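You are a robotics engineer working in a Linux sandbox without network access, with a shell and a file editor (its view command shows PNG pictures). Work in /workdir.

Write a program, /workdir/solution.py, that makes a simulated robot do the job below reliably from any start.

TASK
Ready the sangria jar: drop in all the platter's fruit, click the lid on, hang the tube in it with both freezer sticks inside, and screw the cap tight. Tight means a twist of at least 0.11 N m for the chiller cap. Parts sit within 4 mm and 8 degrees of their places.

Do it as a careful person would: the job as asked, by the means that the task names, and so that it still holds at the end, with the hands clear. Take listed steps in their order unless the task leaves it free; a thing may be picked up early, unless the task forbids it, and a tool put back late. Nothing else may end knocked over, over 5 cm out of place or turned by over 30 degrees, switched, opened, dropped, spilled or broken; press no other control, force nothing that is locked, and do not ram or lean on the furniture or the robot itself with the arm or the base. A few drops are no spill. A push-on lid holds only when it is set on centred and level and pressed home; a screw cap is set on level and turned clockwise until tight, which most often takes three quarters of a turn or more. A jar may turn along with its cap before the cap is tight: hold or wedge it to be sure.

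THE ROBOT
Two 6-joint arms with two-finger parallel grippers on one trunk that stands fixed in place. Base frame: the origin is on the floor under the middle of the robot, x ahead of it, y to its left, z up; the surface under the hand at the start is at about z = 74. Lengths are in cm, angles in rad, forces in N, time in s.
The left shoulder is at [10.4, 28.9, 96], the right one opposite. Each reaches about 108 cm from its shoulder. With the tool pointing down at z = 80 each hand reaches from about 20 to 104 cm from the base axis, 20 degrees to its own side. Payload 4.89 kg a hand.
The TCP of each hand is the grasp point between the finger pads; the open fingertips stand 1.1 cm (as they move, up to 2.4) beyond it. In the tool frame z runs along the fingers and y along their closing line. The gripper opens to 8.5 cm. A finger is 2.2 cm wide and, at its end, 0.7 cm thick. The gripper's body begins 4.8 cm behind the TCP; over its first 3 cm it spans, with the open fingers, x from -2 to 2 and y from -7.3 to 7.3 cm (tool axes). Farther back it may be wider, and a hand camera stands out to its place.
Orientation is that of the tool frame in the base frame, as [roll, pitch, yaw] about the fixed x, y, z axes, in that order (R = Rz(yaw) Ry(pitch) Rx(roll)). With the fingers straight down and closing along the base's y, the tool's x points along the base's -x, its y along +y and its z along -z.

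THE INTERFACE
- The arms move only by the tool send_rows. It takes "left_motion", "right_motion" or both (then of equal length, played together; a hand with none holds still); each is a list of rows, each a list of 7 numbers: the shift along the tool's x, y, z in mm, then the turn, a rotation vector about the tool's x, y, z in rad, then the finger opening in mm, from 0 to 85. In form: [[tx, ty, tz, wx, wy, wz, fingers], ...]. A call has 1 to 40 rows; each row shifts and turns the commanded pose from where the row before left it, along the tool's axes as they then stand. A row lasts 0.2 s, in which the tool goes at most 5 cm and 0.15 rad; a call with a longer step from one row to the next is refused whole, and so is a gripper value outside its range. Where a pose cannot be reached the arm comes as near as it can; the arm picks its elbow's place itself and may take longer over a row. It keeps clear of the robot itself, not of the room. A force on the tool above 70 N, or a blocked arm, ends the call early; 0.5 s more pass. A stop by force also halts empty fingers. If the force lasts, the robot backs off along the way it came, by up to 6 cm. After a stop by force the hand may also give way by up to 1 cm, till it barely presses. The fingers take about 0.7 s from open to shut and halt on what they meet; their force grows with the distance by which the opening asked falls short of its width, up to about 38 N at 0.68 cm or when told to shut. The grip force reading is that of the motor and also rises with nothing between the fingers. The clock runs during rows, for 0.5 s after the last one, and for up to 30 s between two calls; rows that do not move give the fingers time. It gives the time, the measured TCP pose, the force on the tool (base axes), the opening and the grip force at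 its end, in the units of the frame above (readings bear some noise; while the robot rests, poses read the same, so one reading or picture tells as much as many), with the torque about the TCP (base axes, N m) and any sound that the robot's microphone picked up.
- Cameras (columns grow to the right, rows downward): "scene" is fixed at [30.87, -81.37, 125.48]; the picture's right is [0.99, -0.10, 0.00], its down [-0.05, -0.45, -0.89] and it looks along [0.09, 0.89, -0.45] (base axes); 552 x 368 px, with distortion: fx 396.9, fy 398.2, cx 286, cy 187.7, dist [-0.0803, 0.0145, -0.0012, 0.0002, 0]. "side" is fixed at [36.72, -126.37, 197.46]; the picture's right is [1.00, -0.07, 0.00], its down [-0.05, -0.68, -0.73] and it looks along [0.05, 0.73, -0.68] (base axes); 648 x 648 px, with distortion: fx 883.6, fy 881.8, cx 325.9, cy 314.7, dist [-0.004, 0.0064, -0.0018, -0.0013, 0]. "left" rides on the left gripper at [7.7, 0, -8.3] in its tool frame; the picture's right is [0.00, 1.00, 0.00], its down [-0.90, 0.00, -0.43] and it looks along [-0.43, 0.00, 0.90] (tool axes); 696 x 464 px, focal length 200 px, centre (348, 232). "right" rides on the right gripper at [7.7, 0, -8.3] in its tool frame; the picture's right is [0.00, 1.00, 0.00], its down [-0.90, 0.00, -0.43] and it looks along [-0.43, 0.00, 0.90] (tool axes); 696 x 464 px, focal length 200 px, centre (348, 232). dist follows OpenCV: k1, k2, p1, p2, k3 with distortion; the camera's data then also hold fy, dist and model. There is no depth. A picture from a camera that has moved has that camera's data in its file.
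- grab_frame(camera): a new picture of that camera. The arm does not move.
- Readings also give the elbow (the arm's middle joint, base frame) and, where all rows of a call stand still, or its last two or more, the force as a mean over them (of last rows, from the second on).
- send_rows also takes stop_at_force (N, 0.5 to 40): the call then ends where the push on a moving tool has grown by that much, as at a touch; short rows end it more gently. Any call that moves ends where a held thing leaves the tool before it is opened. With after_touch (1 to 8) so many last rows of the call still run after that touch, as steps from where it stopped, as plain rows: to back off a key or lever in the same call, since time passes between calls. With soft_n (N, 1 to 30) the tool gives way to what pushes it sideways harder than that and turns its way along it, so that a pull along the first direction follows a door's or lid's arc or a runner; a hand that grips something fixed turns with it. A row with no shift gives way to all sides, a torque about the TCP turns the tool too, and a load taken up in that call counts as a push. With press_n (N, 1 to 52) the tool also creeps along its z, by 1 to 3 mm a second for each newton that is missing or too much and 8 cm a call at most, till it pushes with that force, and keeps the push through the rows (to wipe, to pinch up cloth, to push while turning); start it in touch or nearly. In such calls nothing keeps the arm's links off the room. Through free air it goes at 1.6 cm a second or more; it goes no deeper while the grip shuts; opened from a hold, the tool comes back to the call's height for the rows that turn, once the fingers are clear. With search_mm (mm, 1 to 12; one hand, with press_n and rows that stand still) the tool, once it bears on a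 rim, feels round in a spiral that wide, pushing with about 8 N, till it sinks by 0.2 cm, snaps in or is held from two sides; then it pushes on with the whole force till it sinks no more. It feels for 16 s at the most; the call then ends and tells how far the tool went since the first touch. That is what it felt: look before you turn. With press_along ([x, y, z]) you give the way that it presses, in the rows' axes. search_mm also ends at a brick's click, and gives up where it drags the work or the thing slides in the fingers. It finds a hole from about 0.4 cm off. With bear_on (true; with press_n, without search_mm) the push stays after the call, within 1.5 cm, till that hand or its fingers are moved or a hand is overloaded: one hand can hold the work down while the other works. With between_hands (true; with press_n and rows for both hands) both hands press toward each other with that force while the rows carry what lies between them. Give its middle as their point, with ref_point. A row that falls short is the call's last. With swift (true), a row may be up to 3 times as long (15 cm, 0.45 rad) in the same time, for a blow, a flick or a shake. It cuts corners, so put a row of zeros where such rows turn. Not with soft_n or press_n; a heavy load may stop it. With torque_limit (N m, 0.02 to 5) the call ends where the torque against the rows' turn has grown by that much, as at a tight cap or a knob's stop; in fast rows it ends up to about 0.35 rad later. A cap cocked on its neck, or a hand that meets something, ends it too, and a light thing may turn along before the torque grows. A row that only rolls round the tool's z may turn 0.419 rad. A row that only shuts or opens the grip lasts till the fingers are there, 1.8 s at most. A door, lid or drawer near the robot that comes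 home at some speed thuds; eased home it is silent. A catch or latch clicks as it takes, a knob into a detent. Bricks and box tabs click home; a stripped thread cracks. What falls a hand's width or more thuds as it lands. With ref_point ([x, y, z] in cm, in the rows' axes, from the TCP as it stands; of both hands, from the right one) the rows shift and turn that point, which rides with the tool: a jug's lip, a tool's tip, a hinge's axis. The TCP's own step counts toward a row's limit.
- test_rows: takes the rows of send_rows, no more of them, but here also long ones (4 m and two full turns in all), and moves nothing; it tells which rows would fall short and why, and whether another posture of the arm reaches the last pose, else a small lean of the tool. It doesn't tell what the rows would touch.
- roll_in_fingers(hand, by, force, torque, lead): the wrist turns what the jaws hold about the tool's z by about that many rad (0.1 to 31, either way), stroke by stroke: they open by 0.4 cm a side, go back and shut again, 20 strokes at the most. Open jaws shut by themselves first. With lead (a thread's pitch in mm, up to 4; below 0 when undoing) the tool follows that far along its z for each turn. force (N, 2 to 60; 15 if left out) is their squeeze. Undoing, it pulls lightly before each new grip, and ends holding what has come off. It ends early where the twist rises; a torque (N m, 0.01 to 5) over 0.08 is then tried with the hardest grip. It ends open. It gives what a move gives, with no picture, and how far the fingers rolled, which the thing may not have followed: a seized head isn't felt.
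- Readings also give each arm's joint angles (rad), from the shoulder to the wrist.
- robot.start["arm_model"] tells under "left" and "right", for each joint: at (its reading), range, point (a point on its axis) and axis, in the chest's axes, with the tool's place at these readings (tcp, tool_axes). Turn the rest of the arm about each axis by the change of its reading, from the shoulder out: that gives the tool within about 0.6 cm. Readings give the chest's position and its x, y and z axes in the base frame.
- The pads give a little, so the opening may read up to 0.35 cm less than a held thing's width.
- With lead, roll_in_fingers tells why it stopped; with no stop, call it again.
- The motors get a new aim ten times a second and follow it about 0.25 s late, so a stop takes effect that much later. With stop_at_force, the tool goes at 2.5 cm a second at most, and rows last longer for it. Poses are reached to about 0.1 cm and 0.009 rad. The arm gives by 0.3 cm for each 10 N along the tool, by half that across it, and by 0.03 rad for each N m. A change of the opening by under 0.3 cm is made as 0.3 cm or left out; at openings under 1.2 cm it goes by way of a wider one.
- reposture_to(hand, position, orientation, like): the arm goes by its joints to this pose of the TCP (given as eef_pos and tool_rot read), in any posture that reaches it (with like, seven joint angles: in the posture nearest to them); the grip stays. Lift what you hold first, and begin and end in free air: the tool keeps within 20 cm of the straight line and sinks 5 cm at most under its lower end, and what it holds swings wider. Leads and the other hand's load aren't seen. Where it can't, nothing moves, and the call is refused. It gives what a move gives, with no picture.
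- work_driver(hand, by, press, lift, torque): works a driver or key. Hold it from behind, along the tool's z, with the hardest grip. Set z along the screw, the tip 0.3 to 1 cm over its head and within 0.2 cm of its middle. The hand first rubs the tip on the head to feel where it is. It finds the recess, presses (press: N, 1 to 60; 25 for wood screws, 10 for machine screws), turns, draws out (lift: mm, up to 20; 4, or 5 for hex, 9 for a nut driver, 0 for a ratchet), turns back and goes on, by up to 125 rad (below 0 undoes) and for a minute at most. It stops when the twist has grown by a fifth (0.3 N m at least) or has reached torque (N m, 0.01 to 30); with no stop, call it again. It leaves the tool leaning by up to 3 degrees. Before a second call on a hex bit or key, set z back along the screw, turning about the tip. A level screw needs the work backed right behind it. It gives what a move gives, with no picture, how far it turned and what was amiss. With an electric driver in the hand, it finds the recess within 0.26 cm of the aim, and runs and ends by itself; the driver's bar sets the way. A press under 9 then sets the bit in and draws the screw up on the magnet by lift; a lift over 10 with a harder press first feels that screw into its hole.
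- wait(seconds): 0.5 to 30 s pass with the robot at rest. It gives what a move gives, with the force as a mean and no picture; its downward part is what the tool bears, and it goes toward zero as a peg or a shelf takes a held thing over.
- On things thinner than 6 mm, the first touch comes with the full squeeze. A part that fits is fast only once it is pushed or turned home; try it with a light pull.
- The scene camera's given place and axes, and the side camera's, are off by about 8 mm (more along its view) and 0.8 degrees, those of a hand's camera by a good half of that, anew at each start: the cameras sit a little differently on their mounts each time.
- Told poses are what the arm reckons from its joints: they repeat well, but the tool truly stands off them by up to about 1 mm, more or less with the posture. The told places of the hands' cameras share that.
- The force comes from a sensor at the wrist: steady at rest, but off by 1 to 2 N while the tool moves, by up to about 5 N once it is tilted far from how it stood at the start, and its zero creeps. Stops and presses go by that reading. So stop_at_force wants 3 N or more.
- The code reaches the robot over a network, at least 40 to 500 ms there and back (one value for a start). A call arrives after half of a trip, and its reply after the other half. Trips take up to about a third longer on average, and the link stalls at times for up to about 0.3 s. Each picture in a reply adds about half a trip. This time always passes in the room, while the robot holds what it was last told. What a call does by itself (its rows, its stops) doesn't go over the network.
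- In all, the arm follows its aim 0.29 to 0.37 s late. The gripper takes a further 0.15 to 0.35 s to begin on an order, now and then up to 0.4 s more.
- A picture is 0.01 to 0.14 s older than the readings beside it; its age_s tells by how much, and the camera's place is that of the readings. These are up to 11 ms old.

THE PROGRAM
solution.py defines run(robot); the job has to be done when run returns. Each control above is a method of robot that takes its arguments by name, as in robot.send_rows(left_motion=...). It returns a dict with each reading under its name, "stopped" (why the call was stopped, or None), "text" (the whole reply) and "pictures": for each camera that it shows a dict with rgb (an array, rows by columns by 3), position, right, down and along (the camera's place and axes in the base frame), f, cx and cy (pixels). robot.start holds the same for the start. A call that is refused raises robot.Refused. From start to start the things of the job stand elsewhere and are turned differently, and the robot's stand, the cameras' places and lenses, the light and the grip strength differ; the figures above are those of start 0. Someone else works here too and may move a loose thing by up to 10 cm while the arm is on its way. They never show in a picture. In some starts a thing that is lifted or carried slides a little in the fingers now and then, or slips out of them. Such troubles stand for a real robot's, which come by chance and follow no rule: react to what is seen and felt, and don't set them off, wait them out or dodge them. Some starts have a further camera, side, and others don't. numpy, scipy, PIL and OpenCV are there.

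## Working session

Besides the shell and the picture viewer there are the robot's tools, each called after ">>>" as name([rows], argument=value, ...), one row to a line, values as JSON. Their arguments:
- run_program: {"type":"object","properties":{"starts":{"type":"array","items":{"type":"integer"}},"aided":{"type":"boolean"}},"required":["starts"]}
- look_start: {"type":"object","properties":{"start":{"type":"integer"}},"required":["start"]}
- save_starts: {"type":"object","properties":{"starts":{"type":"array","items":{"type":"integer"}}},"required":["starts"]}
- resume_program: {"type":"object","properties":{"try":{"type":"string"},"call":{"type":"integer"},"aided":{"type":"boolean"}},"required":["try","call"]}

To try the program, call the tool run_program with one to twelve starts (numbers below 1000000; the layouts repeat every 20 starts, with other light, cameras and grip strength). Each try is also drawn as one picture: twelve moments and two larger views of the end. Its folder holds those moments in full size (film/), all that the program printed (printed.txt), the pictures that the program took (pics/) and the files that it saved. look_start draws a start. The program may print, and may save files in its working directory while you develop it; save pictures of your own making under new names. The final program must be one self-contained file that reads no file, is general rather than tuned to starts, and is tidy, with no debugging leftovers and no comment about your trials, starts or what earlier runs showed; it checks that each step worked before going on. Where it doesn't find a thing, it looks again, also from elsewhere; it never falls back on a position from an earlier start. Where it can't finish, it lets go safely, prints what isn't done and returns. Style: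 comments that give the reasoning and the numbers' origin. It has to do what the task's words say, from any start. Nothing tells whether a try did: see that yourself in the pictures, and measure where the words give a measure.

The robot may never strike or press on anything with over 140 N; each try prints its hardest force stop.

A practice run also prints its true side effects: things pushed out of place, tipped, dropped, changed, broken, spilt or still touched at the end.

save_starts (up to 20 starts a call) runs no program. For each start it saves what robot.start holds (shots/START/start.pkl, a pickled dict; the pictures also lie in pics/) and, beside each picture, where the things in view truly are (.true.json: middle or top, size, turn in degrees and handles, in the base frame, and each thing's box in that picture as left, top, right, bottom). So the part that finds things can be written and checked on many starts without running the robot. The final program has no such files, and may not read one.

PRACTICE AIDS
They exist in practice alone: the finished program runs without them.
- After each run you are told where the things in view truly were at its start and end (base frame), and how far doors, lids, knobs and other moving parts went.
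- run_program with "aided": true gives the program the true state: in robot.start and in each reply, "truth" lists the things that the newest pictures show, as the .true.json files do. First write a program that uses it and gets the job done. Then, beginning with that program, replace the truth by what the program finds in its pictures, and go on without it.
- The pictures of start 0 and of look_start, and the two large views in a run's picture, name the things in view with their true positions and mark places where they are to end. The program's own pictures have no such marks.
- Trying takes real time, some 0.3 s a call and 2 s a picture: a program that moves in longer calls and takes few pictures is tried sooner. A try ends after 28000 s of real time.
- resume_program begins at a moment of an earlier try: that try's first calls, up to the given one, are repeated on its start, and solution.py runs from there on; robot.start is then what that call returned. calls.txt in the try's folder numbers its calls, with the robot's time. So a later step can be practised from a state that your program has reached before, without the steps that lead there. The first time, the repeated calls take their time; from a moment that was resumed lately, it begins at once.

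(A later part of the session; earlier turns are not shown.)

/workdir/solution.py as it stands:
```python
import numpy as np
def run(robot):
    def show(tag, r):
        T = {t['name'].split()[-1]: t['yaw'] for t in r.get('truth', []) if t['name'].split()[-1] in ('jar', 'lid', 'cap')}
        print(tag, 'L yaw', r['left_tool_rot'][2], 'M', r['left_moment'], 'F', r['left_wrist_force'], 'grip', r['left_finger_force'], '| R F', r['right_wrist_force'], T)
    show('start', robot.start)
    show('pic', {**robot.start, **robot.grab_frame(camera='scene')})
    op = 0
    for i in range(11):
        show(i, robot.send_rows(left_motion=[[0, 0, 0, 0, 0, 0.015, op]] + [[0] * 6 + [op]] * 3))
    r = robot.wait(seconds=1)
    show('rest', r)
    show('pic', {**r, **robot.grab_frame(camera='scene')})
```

```bash
cd /workdir; cp dev/final_v4.py solution.py; cmp solution.py runs/041_start31003/solution.py && cmp solution.py runs/040_start1004/solution.py && echo "identical to the tried program"; grep -nE "open\(|pickle|truth|#dev|note\(|import " solution.py; sed -n 1,530p solution.py
```

```text
identical to the tried program
11:from copy import copy
12:from dataclasses import dataclass, field
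13:from functools import lru_cache
14:from itertools import combinations_with_replacement
16:import cv2
17:import numpy as np
18:from scipy.optimize import least_squares
19:from scipy.spatial.transform import Rotation
"""Ready the sangria jar: fruit in, lid clicked on, tube hung, sticks in, cap screwed tight.

Everything is found with the two hand cameras. Apart from the fruit, all things are round and of
known size, so each is found by matching its outline. The cameras' mounts are off by more than the
fits allow (cap 1.5 mm, tube 2 mm), so each is first calibrated on the things themselves.
One hand works at a time, but for the cap's last twist, when the other one holds the lid.
Every step is checked by touch and by sight, and is done again if the check fails.

Lengths are in cm and angles in rad, in the base frame; only finger openings and rows are in mm.
"""
from copy import copy
from dataclasses import dataclass, field
from functools import lru_cache
from itertools import combinations_with_replacement

import cv2
import numpy as np
from scipy.optimize import least_squares
from scipy.spatial.transform import Rotation

UP = np.array([0.0, 0.0, 1.0])
TABLE = 74.0
WORK_AREA = (20.0, 92.0, -52.0, 56.0)  # x and y limits of what the hands reach on the table


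class Trouble(Exception):
    """A step did not go as planned; looking again and repeating it may help."""


def turn(vector):
    return Rotation.from_rotvec(vector).as_matrix()


def unit(vector):
    return vector / np.linalg.norm(vector, axis=-1, keepdims=True)


def heading(angle):
    """Level unit vector(s) at the given angle(s) from the base's x."""
    return np.stack([np.cos(angle), np.sin(angle), 0 * angle], axis=-1)


def around(count):
    return heading(np.arange(count) * 2 * np.pi / count)


def at_height(point, z):
    return np.array([point[0], point[1], z])


def apart(a, b):
    """Distance as seen from above."""
    return np.linalg.norm(np.subtract(a, b)[..., :2], axis=-1)


def square(centre, half):
    return centre[0] - half, centre[0] + half, centre[1] - half, centre[1] + half


# ---------------------------------------------------------------------------------- the things

@dataclass(frozen=True)
class Kind:
    """A kind of thing. Sizes are those of the set's parts; heights count from its foot."""
    name: str
    rings: tuple     # (radius, height) of the circles whose common outline a camera matches
    channel: str     # the picture channel in which that outline stands out
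    contrast: float  # the step in that channel that counts as a clear edge
    radius: float    # radius and height of the whole thing
    height: float
    width: float = 0.0  # width where it is gripped
    grip: float = 0.0   # height of the TCP for that grip; the tips reach 2.1 to 2.4 below it
    seat: float = 0.0   # height of its foot over the table once it is in place


# Of the clear jar only the rim shows, and of the steel tube only the dark bore.
JAR = Kind("jar", ((4.54, 18.0),), "line", 0.10, 6.55, 18.0)
LID = Kind("lid", ((4.9, 0.8), (4.9, 1.2)), "green", 0.12, 4.9, 3.2, 4.3, 3.8, 17.2)
TUBE = Kind("tube", ((1.34, 10.5),), "dark", 0.45, 2.1, 10.6, 4.1, 11.3, 11.2)
STICK = Kind("freezer stick", ((1.0, 0.0), (1.18, 0.2), (1.18, 4.6), (1.0, 4.8)), "blue", 0.35,
             1.2, 4.8, 2.4, 5.6, 11.6)
CAP = Kind("cap", ((2.6, 0.0), (2.6, 2.9)), "white", 0.30, 2.65, 2.9, 5.15, 3.4, 19.25)
# Fruit lies on the platter's floor, 0.5 over the table; its grip height clears that floor.
FRUIT = Kind("fruit", (), "", 0.0, 1.7, 3.3, 2.6, 3.35)
PARTS = {LID: 1, TUBE: 1, STICK: 2, CAP: 1}
# The slim parts topple when they fall. Channel, contrast and radius of their shanks:
SHANKS = {TUBE: ("white", 0.25, 1.6), STICK: ("blue", 0.5, 1.2)}


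@dataclass(eq=False)
class Thing:
    kind: Kind
    foot: np.ndarray  # middle of the end that it normally stands on
    axis: np.ndarray = field(default_factory=UP.copy)  # from its foot to its head
    outline: np.ndarray = None  # of fruit: its edge as seen from above

    @property
    def lying(self):
        return self.axis[2] < 0.5

    @property
    def middle(self):
        return self.foot + self.axis * self.kind.height / 2

    @property
    def spine(self):
        return self.foot + np.linspace(0, self.kind.height, 5)[:, None] * self.axis

    def lean(self, yaw):
        """The angle by which its head leans toward a heading."""
        return np.arctan2(self.axis @ heading(yaw), self.axis[2])

    def clearance(self, points):
        """The least gap to points that come straight down to where they are."""
        if self.kind is JAR:
            # Belly, shoulder and neck with the lid's flange; then the lid's neck with the tube.
            z = points[:, 2] - TABLE
            radius = np.interp(z, [10.5, 15.0, 18.5, 18.6], [6.55, 4.9, 4.9, 2.7])
            return np.maximum(apart(points, self.foot) - radius, z - 22).min()
        spine, radius = self.spine, self.kind.radius
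        top = spine[:, 2].max() + radius * np.hypot(*self.axis[:2])
        return np.maximum(apart(points[:, None], spine).min(axis=1) - radius,
                          points[:, 2] - top).min()


@dataclass(eq=False)
class Leaflet:
    """The instructions that stand behind the things: in the way, and full of their likenesses."""
    middle: np.ndarray  # of its front edge on the table
    angle: float        # of the way it leans
    HALF_WIDTH = 21.0
    LEAN = 0.55         # backward, for each cm up

    def depth_and_side(self, points):
        offset = points[..., :2] - self.middle
        return (offset @ heading(self.angle)[:2],
                np.abs(offset @ heading(self.angle + np.pi / 2)[:2]) - self.HALF_WIDTH)

    def covers(self, points):
        depth, side = self.depth_and_side(points)
        return (depth > 0) & (side < 1 + depth / 2)  # its upper part hides more than its foot

    def clearance(self, points):
        depth, side = self.depth_and_side(points)
        return np.maximum(0.88 * (self.LEAN * (points[:, 2] - TABLE) - depth), side).min()


# --------------------------------------------------------------------------------------- sight

# The hand camera's place and its right, down and viewing axes in the tool frame, as specified.
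CAMERA_AT = np.array([7.7, 0.0, -8.3])
CAMERA_AXES = turn([0, -np.arctan2(0.43, 0.903), 0]) @ turn([0, 0, np.pi / 2])
CLEAR_ROWS = 265  # the fingers never show above this row of the picture
CLOSE_ROWS = 345  # a thing between the fingers shows above this one
CELL = 0.15       # cell size of the plan views, about a pixel at 30 cm


class View:
    """A hand camera's picture, with the tool's pose and the camera's corrected mount."""

    def __init__(self, picture, position, rotation, mount, tint):
        self.position, self.rotation, self.mount, self.tint = position, rotation, mount, tint
        self.focal = picture["f"]
        self.centre = np.array([picture["cx"], picture["cy"]]) - 0.5
        rgb = cv2.GaussianBlur(picture["rgb"].astype(np.float32), (0, 0), 0.7)
        self.rgb = rgb = rgb / np.median(rgb[:CLEAR_ROWS])  # the table's brightness becomes 1
        red, green, blue = cv2.split(rgb)
        grey = rgb.mean(axis=2)
        level = cv2.medianBlur(np.clip(grey * 64, 1, 255).astype(np.uint8), 11) / np.float32(64)
        self.channels = {
            "green": green - (red + blue) / 2 - np.maximum(rgb.max(axis=2) - green, 0),
            "blue": blue - red,
            "white": rgb.min(axis=2),
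            "dark": 2 * rgb.min(axis=2) - 3 * rgb.max(axis=2),  # dark and colourless
            "line": np.abs(np.minimum(grey / level, 1.3) - 1),  # thin lines, dark or glinting
        }

    def camera(self, mount=None):
        """Place and axes of the camera; a mount is a shift and a turn from the specified ones."""
        mount = self.mount if mount is None else mount
        return (self.position + self.rotation @ (CAMERA_AT + mount[:3]),
                self.rotation @ CAMERA_AXES @ turn(mount[3:]))

    def project(self, points, mount=None):
        place, axes = self.camera(mount)
        local = (points - place) @ axes
        return local[..., :2] / np.maximum(local[..., 2:], 0.1) * self.focal + self.centre

    def shows(self, points, margin=0):
        pixel = self.project(points)
        limit = np.array([self.rgb.shape[1] - 1, CLEAR_ROWS])
        return ((pixel > margin) & (pixel < limit - margin)).all(axis=-1)

    def sample(self, image, points):
        pixel = self.project(points).astype(np.float32)[None]
        return cv2.remap(image, pixel[..., 0], pixel[..., 1], cv2.INTER_LINEAR)[0]

    def plan(self, image, z, window, rows, pad):
        """The level plane at z seen from above, with pad cells round it; NaN where not seen."""
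        place, axes = self.camera()
        x0, x1, y0, y1 = window
        lens = np.array([[self.focal, 0, self.centre[0]], [0, self.focal, self.centre[1]],
                         [0, 0, 1]])
        cells = np.array([[0, CELL, x0 - pad * CELL - place[0]],
                          [CELL, 0, y0 - pad * CELL - place[1]], [0, 0, z - place[2]]])
        size = (round((y1 - y0) / CELL) + 2 * pad, round((x1 - x0) / CELL) + 2 * pad)
        return cv2.warpPerspective(image[:rows], lens @ axes.T @ cells, size,
                                   flags=cv2.INTER_LINEAR | cv2.WARP_INVERSE_MAP,
                                   borderValue=(np.nan,) * 3)

    def offsets(self, window):
        """x and y of a plan's cells, counted from the camera."""
        place = self.camera()[0]
        x = window[0] + np.arange(round((window[1] - window[0]) / CELL)) * CELL - place[0]
        y = window[2] + np.arange(round((window[3] - window[2]) / CELL)) * CELL - place[1]
        return x.astype(np.float32)[:, None], y.astype(np.float32)[None, :]

    def slant(self, window, z):
        """The tangent of the angle from the vertical under which a plan's cells are seen."""
        return np.hypot(*self.offsets(window)) / (self.camera()[0][2] - z)


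def disc(radius):
    return cv2.getStructuringElement(cv2.MORPH_ELLIPSE, (2 * round(radius / CELL) + 1,) * 2)


def match_round(view, kind, z, window, rows):
    """For each cell: which share of the outline of an upright thing there shows, and is in view."""
    radius = max(r for r, _ in kind.rings)
    heights = [h for r, h in kind.rings if r == radius]
    gap = 0.35  # an edge is sampled this far to either side
    pad = int((radius + gap) / CELL) + 2
    low, high = (view.plan(view.channels[kind.channel], z + h, window, rows, pad)
                 for h in (heights[0], heights[-1]))
    x, y = view.offsets(window)

    def shifted(plan, direction, distance):
        i, j = np.rint(direction[:2] * distance / CELL).astype(int) + pad
        return plan[i:i + x.size, j:j + y.size]

    def edge(plan, direction):
        inner, outer = (shifted(plan, direction, radius + side * gap) for side in (-1, 1))
        if kind.channel == "line":
            return shifted(plan, direction, radius) - np.minimum(inner, outer)
        if kind is not LID:  # the others are plain discs
            inner = np.minimum(inner, shifted(high, direction, 0.6 * radius))
        return inner - outer

    directions = around(32).astype(np.float32)
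    score = seen = 0
    for n in directions:
        # The upper circle bounds the side away from the camera, the lower one the near side.
        step = np.where(x * n[0] + y * n[1] > 0, edge(high, n), edge(low, n))
        seen = seen + np.isfinite(step).astype(np.float32)
        score = score + np.nan_to_num(np.clip(step / kind.contrast, -1, 1))
    enough = seen > 0.6 * len(directions)
    return score / np.maximum(seen, 1) * enough, enough


def fruit_mask(view, z, window, rows):
    """Cells that show fruit (small, warm patches, redder or brighter than what is round them)."""
    pad = 20
    plan = view.plan(view.rgb / view.tint, z + 2.3, window, rows, pad)
    seen = np.isfinite(plan).all(axis=2)
    red, _, blue = cv2.split(np.log(np.clip(cv2.blur(np.nan_to_num(plan), (3, 3)), 0.1, 9)))

    def rise(channel):
        # The opening discounts the platter's corners, the median the gaps between shadows.
        level = np.clip(channel * 60 + 100, 0, 255).astype(np.uint8)
        level[~seen] = 255
        ground = np.maximum(cv2.morphologyEx(level, cv2.MORPH_OPEN, disc(2.3)),
                            cv2.medianBlur(level, 51))
        return (level.astype(np.float32) - ground) / 60

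    # Apple, the palest fruit, is 0.25 warmer than the table and 0.6 brighter than the platter.
    # Where the window's glare turns the platter white, little but its warmth is left.
    warmer = rise(red - blue) > np.where(red > 0.55, 0.12, 0.22)
    mask = (red - blue > 0.1) & (warmer | (rise(red) > 0.25)) & seen
    mask = cv2.morphologyEx(mask.astype(np.uint8), cv2.MORPH_CLOSE, disc(0.3))
    mask = cv2.morphologyEx(mask, cv2.MORPH_OPEN, disc(0.6))
    # Patches that are long, or run out of sight, are strips of something else.
    _, labels, boxes, _ = cv2.connectedComponentsWithStats(mask)
    inside = cv2.erode(seen.astype(np.uint8), disc(0.6), borderValue=0) > 0
    strips = np.r_[np.flatnonzero(boxes[:, 2:4].max(axis=1) > 9 / CELL), labels[~inside]]
    mask[np.isin(labels, strips)] = 0
    seen = cv2.erode(seen.astype(np.uint8), disc(2.0))
    return mask[pad:-pad, pad:-pad], seen[pad:-pad, pad:-pad] > 0


def match_fruit(view, _, z, window, rows):
    mask, seen = fruit_mask(view, z, window, rows)
    return cv2.filter2D(mask.astype(np.float32), -1, disc(1.2) / disc(1.2).sum()), seen


def peaks(score, window, count, spacing, leaflet):
    """The highest values of a plan, each with its cell and its x and y."""
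    places = np.stack(np.indices(score.shape), axis=-1) * CELL + window[::2]
    if leaflet:
        score[leaflet.covers(places)] = 0
    for _ in range(count):
        cell = np.unravel_index(score.argmax(), score.shape)
        yield score[cell], cell, places[cell]
        cv2.circle(score, (int(cell[1]), int(cell[0])), int(spacing / CELL), -1, -1)


def search(views, kind, z, window, count=1, slack=0.6, rows=CLEAR_ROWS, leaflet=None):
    """The best places for a thing with its foot at z, as (score, thing), by all views together.

    Only a thing of the right height is at the same place in all views, give or take slack.
    """
    total = weight = 0
    for view in views:
        score, seen = (match_fruit if kind is FRUIT else match_round)(view, kind, z, window, rows)
        # Beyond about 50 degrees from the vertical, outlines get too flat to match.
        seen = seen & (view.slant(window, z + kind.height) < 1.3)
        total = total + cv2.dilate(score.astype(np.float32), disc(slack)) * seen
        weight = weight + seen
    score = (total / np.maximum(weight, min(2, len(views)))).astype(np.float32)
    if slack:
        score = cv2.GaussianBlur(score, (0, 0), slack / CELL / 2)
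    return [(value, Thing(kind, at_height(place, z)))  # no two things are nearer than 2.3
            for value, _, place in peaks(score, window, count, 2.3, leaflet)]


def search_lying(views, kind, window, count=1, leaflet=None):
    """The best places for a slim part on its side, as (score, thing).

    It is so flat that all views show it alike in a plan at the height of its axis.
    """
    channel, contrast, radius = SHANKS[kind]
    z, half, pad = TABLE + radius, kind.height / 2, 45
    wide = np.add(window, np.array([-1, 1, -1, 1]) * pad * CELL)
    total = weight = 0
    for view in views:
        plan = view.plan(view.channels[channel], z, wide, CLEAR_ROWS, 0)
        trust = np.isfinite(plan) * np.clip(1.3 - view.slant(wide, z), 0, 1)
        total, weight = total + np.nan_to_num(plan) * trust, weight + trust
    plan = cv2.blur((total / np.where(weight > 0, weight, np.nan)).astype(np.float32), (3, 3))

    def shifted(axis, along, across):
        i, j = np.rint((along * axis + across * np.cross(UP, axis))[:2] / CELL).astype(int) + pad
        return plan[i:i - 2 * pad, j:j - 2 * pad]

    # Pairs of points (along, across) just inside and just outside its flanks and ends.
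    pairs = [((along, side * (radius - 0.7)), (along, side * (radius + 0.5)))
             for along in np.linspace(0.6 - half, half - 0.6, 6) for side in (-1, 1)]
    pairs += [((end * (half - 0.6), across), (end * (half + 0.4), across))
              for end in (-1, 1) for across in (-0.4 * radius, 0.4 * radius)]
    axes = around(48)[:24]
    scores = np.array([cv2.GaussianBlur(np.mean([
        np.nan_to_num(np.clip((shifted(axis, *inner) - shifted(axis, *outer)) / contrast, -1, 1))
        for inner, outer in pairs], axis=0), (0, 0), 1.5) for axis in axes])
    found = []
    for score, cell, middle in peaks(scores.max(axis=0), window, count, half, leaflet):
        axis = axes[scores[:, cell[0], cell[1]].argmax()]
        # The head is the end at which steel, not shadow, shows beside the shank.
        widening = sum(end * (shifted(axis, end * (half - 0.7), side * (radius + 0.25))
                              - shifted(axis, end * (half - 2.2), side * (radius + 0.25)))[cell]
                       for end in (-1, 1) for side in (-1, 1))
        axis = -axis if widening < 0 else axis
        # It rests on its head, which is wider than its shank.
        found.append((score, Thing(kind, at_height(middle, z) - half * axis,
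                                   unit(kind.height * axis + UP * (kind.radius - radius)))))
    return found


def find_leaflet(views, beyond):
    """The leaflet, by its foot: a long, light edge across the table, farther off than beyond."""
    window = (beyond, beyond + 45, -52, 52)
    total = weight = 0
    for view in views:
        plan = view.plan(view.channels["white"], TABLE, window, CLEAR_ROWS, 3)[:, 3:-3]
        step = np.clip((plan[6:] / (plan[:-6] + 1e-3) - 1) / 0.2, 0, 1)
        total = total + cv2.dilate(np.nan_to_num(step), np.ones((5, 1))) * np.isfinite(step)
        weight = weight + np.isfinite(step)
    edge = (total / np.maximum(weight, 1)).astype(np.float32)
    half, best = round(Leaflet.HALF_WIDTH / CELL), (0.5, None)
    for angle in np.arange(-0.24, 0.25, 0.02):
        rise = round(half * np.sin(angle))
        line = cv2.line(np.zeros((2 * abs(rise) + 1, 2 * half + 1), np.float32),
                        (0, abs(rise) + rise), (2 * half, abs(rise) - rise), 1)
        score = cv2.filter2D(edge, -1, line / line.sum(), borderType=cv2.BORDER_CONSTANT)
        if score.max() > best[0]:
            cell = np.unravel_index(score.argmax(), score.shape)
            best = score.max(), Leaflet(np.multiply(cell, CELL) + window[::2], angle)
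    return best[1]


def outline(view, points, count=80):
    """Evenly spaced points on the outline of a convex body, and its outward normals there."""
    pixels = view.project(points)
    first = cv2.convexHull(pixels.astype(np.float32), returnPoints=False)[:, 0]
    second = np.roll(first, -1)
    sides = pixels[second] - pixels[first]
    run = np.r_[0, np.cumsum(np.linalg.norm(sides, axis=1))]
    k, part = np.divmod(np.interp((np.arange(count) + 0.5) / count * run[-1], run,
                                  np.arange(len(run))), 1)
    k, part = k.astype(int), part[:, None]
    return (points[first[k]] * (1 - part) + points[second[k]] * part,
            unit(sides[k, ::-1] * [1, -1]))


def edges(view, channel, pixels, normals, reach):
    """How far along each normal the strongest edge lies (px), and how strong it is."""
    steps = np.arange(-reach - 1.5, reach + 1.51, 0.25)
    grid = (pixels[:, None] + steps[None, :, None] * normals[:, None]).astype(np.float32)
    values = cv2.remap(view.channels[channel], grid[..., 0], grid[..., 1], cv2.INTER_CUBIC,
                       borderValue=np.nan)
    response = np.nan_to_num(values[:, 6:-6] if channel == "line"
                             else values[:, :-12] - values[:, 12:])
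    best = response.argmax(axis=1)
    k = np.clip(best, 1, response.shape[1] - 2)
    before, peak, after = (response[np.arange(len(k)), k + d] for d in (-1, 0, 1))
    vertex = 0.125 * (before - after) / np.minimum(before - 2 * peak + after, -1e-9)
    return steps[6:-6][k] + np.clip(vertex, -0.25, 0.25), peak * (best == k)


def fit(view, thing, freedoms, reaches=(4, 3, 2, 2)):
    """Fit a thing's outline to a picture; gives the moved thing and the share of edge that fits.

    Each row of freedoms is a likely shift and turn (about the head). The outline may also grow
    evenly, which takes up what blur does to an edge.
    """
    kind, freedoms = thing.kind, np.asarray(freedoms, float)
    length = kind.rings[-1][1]
    across = np.linalg.svd(thing.axis[None])[2][1:]
    body = np.concatenate([around(60)[:, :2] @ across * r + thing.axis * (h - length)
                           for r, h in kind.rings])
    head = thing.foot + thing.axis * length
    amounts = np.zeros(len(freedoms) + 1)
    prior = np.diag([1.0] * len(freedoms) + [4.0])
    for reach in reaches:
        motion = amounts[:-1] @ freedoms
        pivot = head + motion[:3]
        points, normals = outline(view, body @ turn(motion[3:]).T + pivot)
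        pixels = view.project(points)
        off, strength = edges(view, kind.channel, pixels + amounts[-1] * normals, normals, reach)
        trust = np.clip(strength / kind.contrast, 0, 1) ** 2 * (strength > 0.4 * kind.contrast)
        moved = [view.project(points + 1e-3 * (f[:3] + np.cross(f[3:], points - pivot)))
                 for f in freedoms]
        slopes = np.stack([((m - pixels) * normals).sum(axis=1) / 1e-3 for m in moved]
                          + [np.ones(len(points))], axis=1)
        change = np.zeros_like(amounts)
        for n in range(1, 7):  # reweighted least squares, ever less tolerant of stray edges
            weight = trust / (1 + ((off - slopes @ change) / max(0.4, reach / n)) ** 2)
            change = np.linalg.solve(slopes.T @ (slopes * weight[:, None]) + prior,
                                     slopes.T @ (weight * off) - prior @ amounts)
        amounts += change
    motion = amounts[:-1] @ freedoms
    axis = turn(motion[3:]) @ thing.axis
    share = np.mean((trust > 0.25) & (np.abs(off - slopes @ change) < 1))
    return Thing(kind, head + motion[:3] - axis * length, axis), share


SLIDING = 5 * np.eye(6)[:2]  # freedoms of a thing that stands on something level


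def locate(view, thing, span=1.5, rows=CLEAR_ROWS, least=0.5, may_lie=False):
    """The thing as this picture shows it within span of where it was, or None."""
    kind, z = thing.kind, TABLE if thing.lying else thing.foot[2]
    score, found = search([view], kind, z, square(thing.middle, span), slack=0, rows=rows)[0]
    if may_lie and kind in SHANKS:
        rival, toppled = search_lying([view], kind, square(thing.middle, span + 1))[0]
        if rival > max(score, 0.65):
            return toppled
    if score < least:
        return None
    if kind is not FRUIT:
        found, share = fit(view, found, SLIDING)
        return found if share >= least else None
    window = square(found.foot, 3.0)
    mask = fruit_mask(view, z, window, rows)[0]
    middle = len(mask) // 2
    near = cv2.circle(np.zeros_like(mask), (middle, middle), round(2.3 / CELL), 1, -1)
    patches = cv2.findContours(mask & near, cv2.RETR_EXTERNAL, cv2.CHAIN_APPROX_NONE)[0]
    if not patches:
        return None
    edge = max(patches, key=cv2.contourArea)[:, 0, ::-1] * CELL + window[::2]
    return Thing(FRUIT, at_height(edge.mean(axis=0), z), outline=edge)


def calibrate(views, things, mount):
    """Correct a camera's mount, in place, until its views agree on where the things are.

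    Gives the number of sightings that then agree to within a pixel.
    """
    if not things:
        return 0
    heads = np.array([UP * thing.kind.rings[-1][1] for thing in things])
    feet = np.array([thing.foot for thing in things])
    for span in (2.0, 0.8):
        sightings = []
        for view in views:
            for i, thing in enumerate(things):
                if view.shows(feet[i] + heads[i], margin=15):
                    found = locate(view, Thing(thing.kind, feet[i]), span)
                    if found:
                        sightings.append((view, i, view.project(found.foot + heads[i])))

        def misfit(x):
            points = np.c_[x[6:].reshape(-1, 2), feet[:, 2]] + heads
            # Against 0.3 px of noise, a mount is off by about 0.5 cm and 0.01 rad.
            return np.concatenate([view.project(points[i], x[:6]) - pixel
                                   for view, i, pixel in sightings]
                                  + [0.3 * x[:3] / 0.5, 0.3 * x[3:6] / 0.01,
                                     0.01 * (x[6:] - feet[:, :2].ravel())])

        result = least_squares(misfit, np.r_[mount, feet[:, :2].ravel()], loss="cauchy",
                               f_scale=span / 2, x_scale="jac")
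        mount[:], feet[:, :2] = result.x[:6], result.x[6:].reshape(-1, 2)
    errors = np.linalg.norm(result.fun[:2 * len(sightings)].reshape(-1, 2), axis=1)
    return np.sum(errors < 0.8)


# -------------------------------------------------------------------------------------- motion

TRAVEL = 102.0   # TCP height at which the fingers and short parts pass over the finished jar
SURVEY = 111.0   # TCP height for looking over the table; a held tube passes the jar, too
TOUCH = 5.0      # N; well over the wrist sensor's noise in motion
WRIST = 2.9      # the wrist rolls 3.05 to either side of the arm's plane


def attitude(yaw, pitch=0.0):
    """Tool axes: at 0, 0 the fingers point down and the camera is on the robot's side.

    Pitch lifts the fingers toward the heading, away from the camera; they always close level.
    """
    return turn(UP * yaw) @ turn([0, -pitch, 0]) @ np.diag([-1.0, 1.0, -1.0])
```

```bash
cd /workdir; sed -n 660,1058p solution.py
```

```text
@lru_cache
def hand_points(opening):
    """Points on the hand in the tool frame, about 1 cm apart, for a finger opening in cm."""
    half = opening / 2
    # The fingers ride on 5.7 cm links, so their tips advance as they close.
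    tip = np.sqrt(5.71 ** 2 - (half - 0.49) ** 2) - 3.25
    # Cross-sections (z, x from, x to, y to either side): fingers, links, body, camera and flange.
    sections = [(tip, -1.1, 1.1, half + 0.8), (tip - 1.0, -1.1, 1.1, half + 1.3),
                (tip - 3.6, -1.1, 1.1, half + 1.4), (tip - 4.5, -1.9, 1.9, half + 3.2),
                (-5.2, -1.9, 1.9, max(half + 3.2, 6.2)), (-7.3, -1.9, 1.9, max(half + 3.2, 6.9)),
                (-8.5, -5.5, 9.9, 2.2), (-12.0, -5.5, 9.9, 2.2), (-10.5, -3.5, 3.5, 3.5),
                (-15.0, -3.8, 3.8, 3.8)]
    return np.array([(x, y, z) for z, x0, x1, side in sections
                     for x in np.linspace(x0, x1, int(x1 - x0) + 1)
                     for y in np.linspace(-side, side, int(2 * side) + 1)])


# ------------------------------------------------------------------------------------- the job

# The least score of all views together at which a thing counts as found.
FOUND = {JAR: 0.55, LID: 0.65, TUBE: 0.72, STICK: 0.65, CAP: 0.65, FRUIT: 0.6}
# TCP x, y and yaw from which the left hand sees its half of the table; the right one mirrors it.
LOOKOUTS = ((44, 32, 0.0), (66, 28, 0.0), (68, 2, 0.0), (55, 12, -0.9), (44, 0, 0.0))
TIGHT = 0.11  # N m for the cap, by the task; it gets twice that while the lid is held


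class Job:
    def __init__(self, robot):
        self.left, self.right = Arm(robot, "left"), Arm(robot, "right")
        self.arm = self.right  # the arm at work; the other one is kept out of its way
        self.jar = self.leaflet = self.platter = None
        self.wanted = {**PARTS, FRUIT: 0}  # how many of each kind are still to go in
        self.loose = []     # those of them that have been found
        self.source = None  # where the held thing stood
        self.searches = 0
        self.fresh = True   # nothing has been touched since the last search
        self.foreign = []   # fruit-like things that are not the platter's
        self.phantoms = []  # things that were not there on a closer look
        self.tried = []     # the poses chosen in this step
        self.spots = None   # places at and between the parts: these are known to be on the table
        self.way_out = None  # where the other hand draws back to, while it holds the lid

    # Looking

    def use(self, arm):
        if arm is not self.arm:
            self.park(self.other(arm))
            self.arm = arm

    def other(self, arm):
        return self.left if arm is self.right else self.right

    @staticmethod
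    def park(arm):
        arm.rise()
        arm.move(np.array([36.0, 38.0 * arm.sign, 112.0]), 0.0, 0.0)

    def sweep(self, arm):
        """Pictures of the arm's half of the table, from other points of view in each search."""
        shift = (-3.0, 0.0, 3.0)[self.searches % 3]
        self.use(arm)
        views = []
        for x, y, yaw in LOOKOUTS:
            arm.travel(np.array([x - shift, (y + shift) * arm.sign, SURVEY]),
                       (yaw + shift / 20) * arm.sign)
            views.append(arm.look())
        return views

    def find(self, views, kind, count, z=TABLE, window=WORK_AREA, may_lie=False):
        """The likeliest things of a kind. Places where a closer look showed none count less."""
        found = search(views, kind, z, window, count + 3, leaflet=self.leaflet)
        if may_lie and kind in SHANKS:
            found += search_lying(views, kind, window, count + 3, self.leaflet)
        found = [(score - 0.15 * sum(other.kind is kind and apart(other.middle, thing.middle) < 3
                                     for other in self.phantoms), thing) for score, thing in found]
        things = []
        for score, thing in sorted(found, key=lambda pair: -pair[0]):
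            if score > FOUND[kind] and all(apart(thing.middle, t.middle) > 2.1 for t in things):
                things.append(thing)
        return things[:count]

    def find_parts(self, views, may_lie=False):
        return [part for kind in PARTS if self.wanted[kind]
                for part in self.find(views, kind, self.wanted[kind], may_lie=may_lie)]

    def find_fruit(self, views, window=WORK_AREA):
        """Fruit outside the jar, but for what was never the platter's."""
        return [piece for piece in self.find(views, FRUIT, 24, window=window)
                if apart(piece.foot, self.jar.foot) > JAR.radius
                and all(apart(piece.foot, other.foot) > 5 for other in self.foreign)]

    def calibrate_at_jar(self, arm, views, parts):
        """Close views from all round, of the high rim and the low parts, fix the mount."""
        self.use(arm)
        close = []
        for roll in (-1.9, -0.6, 0.6, 1.9):
            arm.travel(at_height(self.jar.foot, TRAVEL - 2), arm.plane(self.jar.foot) + roll)
            close.append(arm.look())
        marks = [self.jar] + parts
        if (calibrate(views + close, marks, arm.mount) < 16
                or sum(bool(locate(view, self.jar)) for view in close) < 3):
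            raise Trouble(f"the {arm.side} camera could not be calibrated")
        # The table is grey: its colour round the things is the camera's colour cast.
        spots = np.concatenate([thing.foot + 6 * around(24) for thing in marks])
        tint = np.median(np.concatenate([view.sample(view.rgb, spots)[view.shows(spots)]
                                         for view in views]), axis=0)
        arm.tint[:] = tint / tint.mean()

    def survey(self):
        self.searches += 1
        halves = {arm: self.sweep(arm) for arm in (self.left, self.right)}
        views = halves[self.left] + halves[self.right]
        for arm, own in halves.items():  # a first correction, which the jar's thin rim needs
            calibrate(own, self.find_parts(own), arm.mount)
        jar = self.find(views, JAR, 1)
        if not jar:
            raise Trouble("the jar is not to be seen")
        self.jar = jar[0]
        self.leaflet = find_leaflet(views, self.jar.foot[0] + JAR.radius)
        parts = self.find_parts(views)
        for arm in (self.right, self.left):
            self.calibrate_at_jar(arm, halves[arm], parts)
        self.loose = self.find_parts(views)
        self.spots = np.array([(a.foot + b.foot) / 2 for a, b in
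                               combinations_with_replacement([self.jar] + self.loose, 2)])
        # The platter is where most fruit-like things lie together.
        fruit = self.find_fruit(views)
        if not fruit:
            raise Trouble("no fruit is to be seen")
        group = max(([b for b in fruit if apart(a.foot, b.foot) < 25] for a in fruit), key=len)
        self.foreign = [piece for piece in fruit if piece not in group]
        self.platter = np.mean([piece.foot for piece in group], axis=0)
        self.loose += self.fruit_on_platter()
        self.wanted[FRUIT] = len(self.of_kind(FRUIT))

    def look_round(self, place, z):
        """Three pictures from about straight above a place, or as near as the arm reaches."""
        arm, views = self.arm, []
        for offset in ([1, 0, 0], [7, -4, 0], [7, 5, 0]):
            reach = place + offset - arm.base
            arm.travel(at_height(arm.base + reach * min(1, 78 / apart(reach, 0)), z))
            views.append(arm.look())
        return views

    def fruit_on_platter(self):
        """Seen from straight above, the platter does not mirror the window."""
        self.use(self.left)
        return self.find_fruit(self.look_round(self.platter, TRAVEL + 3), square(self.platter, 18))

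    def of_kind(self, kind):
        return [thing for thing in self.loose if thing.kind is kind]

    def take_stock(self):
        """Search the table anew, from other points of view, for all that is still to go in."""
        self.searches += 1
        self.inspect_jar()
        on_platter = self.fruit_on_platter() if self.wanted[FRUIT] else []
        views = []
        for arm in (self.arm, self.other(self.arm)):
            views += self.sweep(arm)
            self.loose = self.find_parts(views, may_lie=True) + on_platter
            if len(on_platter) < self.wanted[FRUIT]:
                self.loose += [piece for piece in self.find_fruit(views)
                               if all(apart(piece.foot, p.foot) > 4 for p in on_platter)]
            # Glare can look like a lying part, so for one of those the whole table is searched.
            if all(sum(not thing.lying for thing in self.of_kind(kind)) >= count
                   for kind, count in self.wanted.items()):
                break
        self.fresh = True

    def seat(self, kind):
        return Thing(kind, at_height(self.jar.foot, TABLE + kind.seat))

    def jar_tops(self):
        """What may show of the jar's mouth: the lid or, until that is on, the rim."""
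        return [self.seat(LID)] + [self.jar] * self.wanted[LID]

    def locate_jar(self, view, **options):
        for top in self.jar_tops():
            found = locate(view, top, **options)
            if found:
                return Thing(JAR, at_height(found.foot, TABLE))
        return None

    def inspect_jar(self, z=TRAVEL):
        """Look straight down on the jar, following it if it was moved; gives the picture."""
        arm = self.arm
        for attempt in range(4):
            # Heading across the arm, the TCP can stand beside the jar without reaching farther.
            yaw = arm.plane(self.jar.foot) + 1.2 * arm.sign
            arm.travel(at_height(self.jar.foot + 7 * heading(yaw), z), yaw)
            view = arm.look()
            found = self.locate_jar(view)
            if found:
                self.jar = found
                return view
            views = self.look_round(self.jar.foot, SURVEY) + (self.sweep(arm) if attempt else [])
            for top in self.jar_tops():
                for found in self.find(views, top.kind, 1, top.foot[2]):
                    self.jar = Thing(JAR, at_height(found.foot, TABLE))
        raise Trouble("the jar is not to be seen")

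    def jar_below(self):
        """Whether the jar is still where it was, seen past the fingers."""
        found = self.locate_jar(self.arm.look(), rows=CLOSE_ROWS, least=0.35)
        return bool(found) and apart(found.foot, self.jar.foot) < 0.35

    def on_jar(self, kind):
        """The next part of this kind, if it is seen in its place."""
        view, part = self.inspect_jar(), self.seat(kind)
        if kind is not STICK:
            return locate(view, part, 1.0)
        # The lower stick only shows as a blue sheen on the bore; the upper one fills it.
        mouth = self.seat(TUBE).foot + UP * TUBE.height
        spots = mouth + around(16) * (1.05 if self.wanted[STICK] == 2 else 0.3)
        red, _, blue = np.median(view.sample(view.rgb, spots), axis=0) / view.tint
        return part if blue > 1.5 * red + (0.05 if self.wanted[STICK] == 2 else 0.4) else None

    def follow(self, view, thing, span, **options):
        found = locate(view, thing, span, **options)
        if not found:
            self.phantoms.append(thing)
            raise Trouble(f"the {thing.kind.name} is not where it was")
        return found

    # Picking up and carrying

    def choose_arm(self, thing):
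        """The arm with the shorter reach to thing and jar; the one at work keeps a close case."""
        return min((self.left, self.right),
                   key=lambda arm: max(apart(thing.foot, arm.base), apart(self.jar.foot, arm.base))
                   - (8 if arm is self.arm else 0))

    def obstacles(self, thing):
        """What the hand has to keep clear of at a thing; none of it is as high as the jar's top."""
        if thing.foot[2] > TABLE + JAR.height / 2:
            return []
        others = [self.jar, self.leaflet] + self.loose + self.foreign
        return [other for other in others if other and other is not thing]

    def risk(self, tcp, yaw, pitch, obstacles):
        """A cost for a pose: none with 1.5 cm to spare all round, and endless if it would touch."""
        points = self.arm.body(tcp, yaw, pitch)
        gap = min([other.clearance(points) for other in obstacles] + [1.5])
        # The things of the next job, low glasses among them, may begin 6 cm right of this one's.
        low = points[points[:, 2] < TABLE + 12]
        trespass = np.max(self.spots[:, 1].min() - 5 - low[:, 1], initial=0)
        return 1.5 - gap + 0.3 * trespass + 0.1 * abs(yaw) if gap > 0.2 else np.inf

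    def choose(self, options, purpose):
        """Of (cost, pose, poses that must follow) the best pose that the arm reaches."""
        def rank(option):  # a pose that has been tried before did not work out
            tcp, yaw, pitch = option[1]
            return option[0] + 2 * sum(apart(tcp, t) < 3 and abs(yaw - y) + abs(pitch - p) < 0.35
                                       for t, y, p in self.tried)

        for cost, *poses in sorted(options, key=rank):
            if cost < np.inf and self.arm.reaches([
                    (at_height(tcp, z), yaw, pitch) for tcp, yaw, pitch in poses
                    for z in (self.arm.position[2], tcp[2])]):
                self.tried.append(poses[0])
                return poses[0]
        raise Trouble(f"there is no room to {purpose}")

    def plan_grip(self, thing):
        """TCP, yaw and pitch for taking a thing.

        It is best taken with the hand leaning by half as much as it does: straight down if it
        stands, and by 45 degrees toward its head if it lies, so that the hand can stand it up.
        """
        kind, plane = thing.kind, self.arm.plane(thing.foot)
        yaws = plane + np.arange(-WRIST, WRIST + 0.01, 0.1)
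        point = thing.foot + UP * kind.grip
        if thing.lying:
            yaws = np.arctan2(thing.axis[1], thing.axis[0]) + np.pi * np.arange(-2, 3)
            yaws = yaws[np.abs(yaws - plane) < WRIST]
            point = at_height(thing.middle, TABLE + 2.7)
        elif kind is FRUIT and apart(thing.foot, self.platter) > 15:
            point -= 0.5 * UP  # it is off the platter
        options, obstacles = [], self.obstacles(thing)
        for yaw in yaws:
            for pitch in (0.0, 0.4, -0.4, 0.8, -0.8):
                # Leaning fingers hold it with their ends, whose corners need 0.25 more height.
                tcp = point - 1.5 * np.sin(pitch) * heading(yaw) + 0.25 * UP * bool(pitch)
                cost = self.risk(tcp, yaw, pitch, obstacles)
                ideal = -thing.lean(yaw) / 2
                if kind is STICK:  # either end may be its head
                    ideal = np.copysign(ideal, pitch)
                if abs(pitch - ideal) > 0.1:
                    cost += 3 + abs(pitch)
                if kind is FRUIT:  # a chunk sits best across its least width
                    cost += np.ptp(thing.outline @ heading(yaw + np.pi / 2)[:2])
                options.append((cost, (tcp, yaw, pitch)))
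        return self.choose(options, f"grip the {kind.name}")

    def look_over(self, thing):
        """Find a thing again from above, and see that its neighbours have not moved."""
        self.arm.travel(at_height(thing.middle + [4, 0, 0], TRAVEL))
        view = self.arm.look()
        found = self.follow(view, thing, 2.0, may_lie=True)
        thing.foot, thing.axis, thing.outline = found.foot, found.axis, found.outline
        for other in [self.jar] + self.loose:
            if (not self.fresh and other is not thing and apart(other.foot, thing.foot) < 16
                    and view.shows(other.spine[-1], margin=40)):
                if not (self.locate_jar(view) if other is self.jar
                        else locate(view, other, 2.0, may_lie=True)):
                    raise Trouble(f"the {other.kind.name} is not where it was")
        self.fresh = False

    def take(self, thing):
        """Close the fingers on a thing; tells whether it stands straight under the hand."""
        kind = thing.kind
        self.use(self.choose_arm(thing))
        arm = self.arm
        self.look_over(thing)
        width = 2 * SHANKS[kind][2] if thing.lying else kind.width
        arm.opening = 10 * width + 18
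        tcp, yaw, pitch = self.plan_grip(thing)
        straight = not (pitch or thing.lying)
        if kind is STICK and thing.lean(yaw) * pitch > 0:
            thing.foot, thing.axis = thing.spine[-1], -thing.axis
        arm.move(at_height(tcp, TRAVEL - 2), yaw, pitch)
        if straight:
            # Look again just over it: this is sharper, and it may have been moved meanwhile.
            if arm.lower(tcp + 6 * UP):
                raise Trouble(f"the hand met something over the {kind.name}")
            found = self.follow(arm.look(), thing, 1.0, rows=CLOSE_ROWS)
            if kind is not FRUIT:
                thing.foot, tcp = found.foot, at_height(found.foot, tcp[2])
        if arm.lower(tcp):
            if arm.position[2] > tcp[2] + 1.0:  # more than the platter's floor or rim accounts for
                raise Trouble(f"the hand met something at the {kind.name}")
            arm.move(arm.position + 0.3 * UP)
        if kind is FRUIT:
            gripped = self.grip_gently()
        else:
            if straight:
                thing.foot = self.follow(arm.look(), thing, 0.8, rows=CLOSE_ROWS).foot
            arm.grip(0)
            gripped = abs(arm.width - width) < 0.45
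        if not gripped:
            self.phantoms.append(thing)
            raise Trouble(f"the fingers missed the {kind.name}")
        arm.hold(thing)
        arm.held.foot[1] = arm.held.axis[1] = 0.0  # the fingers centre it
        self.loose.remove(thing)
        self.source = arm.position, arm.yaw, arm.pitch
        return straight

    def set_aside(self):
        """Put the held part down where there is room, upright if the hand can lean that far."""
        arm, kind = self.arm, self.arm.held.kind
        lean, obstacles = arm.load().lean(arm.yaw), self.obstacles(arm.load())
        upright = abs(arm.pitch + lean) < 0.9
        pitch = arm.pitch + lean * upright
        arm.rise(self.carry_height())
        options = []
        for spot in self.spots[apart(self.spots, self.platter) > 19]:  # its corners reach 17
            middle = spot + UP * (kind.height / 2 if upright else kind.radius)
            space = min([other.clearance(spot[None]) for other in obstacles] + [10.0])
            if space < 2 + (kind.radius if upright else kind.height / 2):
                continue
            for yaw in arm.plane(spot) + np.arange(-2.5, 2.6, 0.25):
                tcp = middle - attitude(yaw, pitch) @ arm.held.middle
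                # If it stays lying, the next grip has to be the one that stands it up.
                poses = [(tcp, yaw, pitch)] + ([] if upright else [(tcp, yaw, -lean / 2)])
                cost = sum(self.risk(*pose, obstacles) for pose in poses) - 0.5 * space
                options.append((cost + 0.05 * apart(spot, arm.position), *poses))
        tcp, yaw, pitch = self.choose(options, f"put the {kind.name} down")
        arm.move(at_height(tcp, arm.position[2]), yaw, pitch)
        if arm.lower(tcp + 1.5 * UP) or not arm.lower(tcp - 1.5 * UP, step=0.3):
            raise Trouble(f"the {kind.name} did not meet the table as expected")
        part = Thing(kind, at_height(arm.load().foot, TABLE)) if upright else arm.load()
        arm.release()
        arm.rise()
        self.loose.append(part)
        return part

    def pick(self, part):
        """Take a part straight from above. One that lies or is hemmed in is first set free."""
        for _ in range(4):
            if self.take(part):
                return
            part = self.set_aside()
        raise Trouble(f"the {part.kind.name} can't be stood up")

    def grip_gently(self):
        """Close in one go to 24 mm: about 12 N on a berry (28 mm), which bursts near 20 N.

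        Asking for more is not gentler: jaws that halt about 1.5 mm short hunt, with 30 N.
        """
        arm = self.arm
        for opening in (24, 20):
            arm.grip(opening)
            arm.settle()  # the motor's force also shows while the fingers move
            if arm.squeeze > 1.5:
                return True
        return False
```

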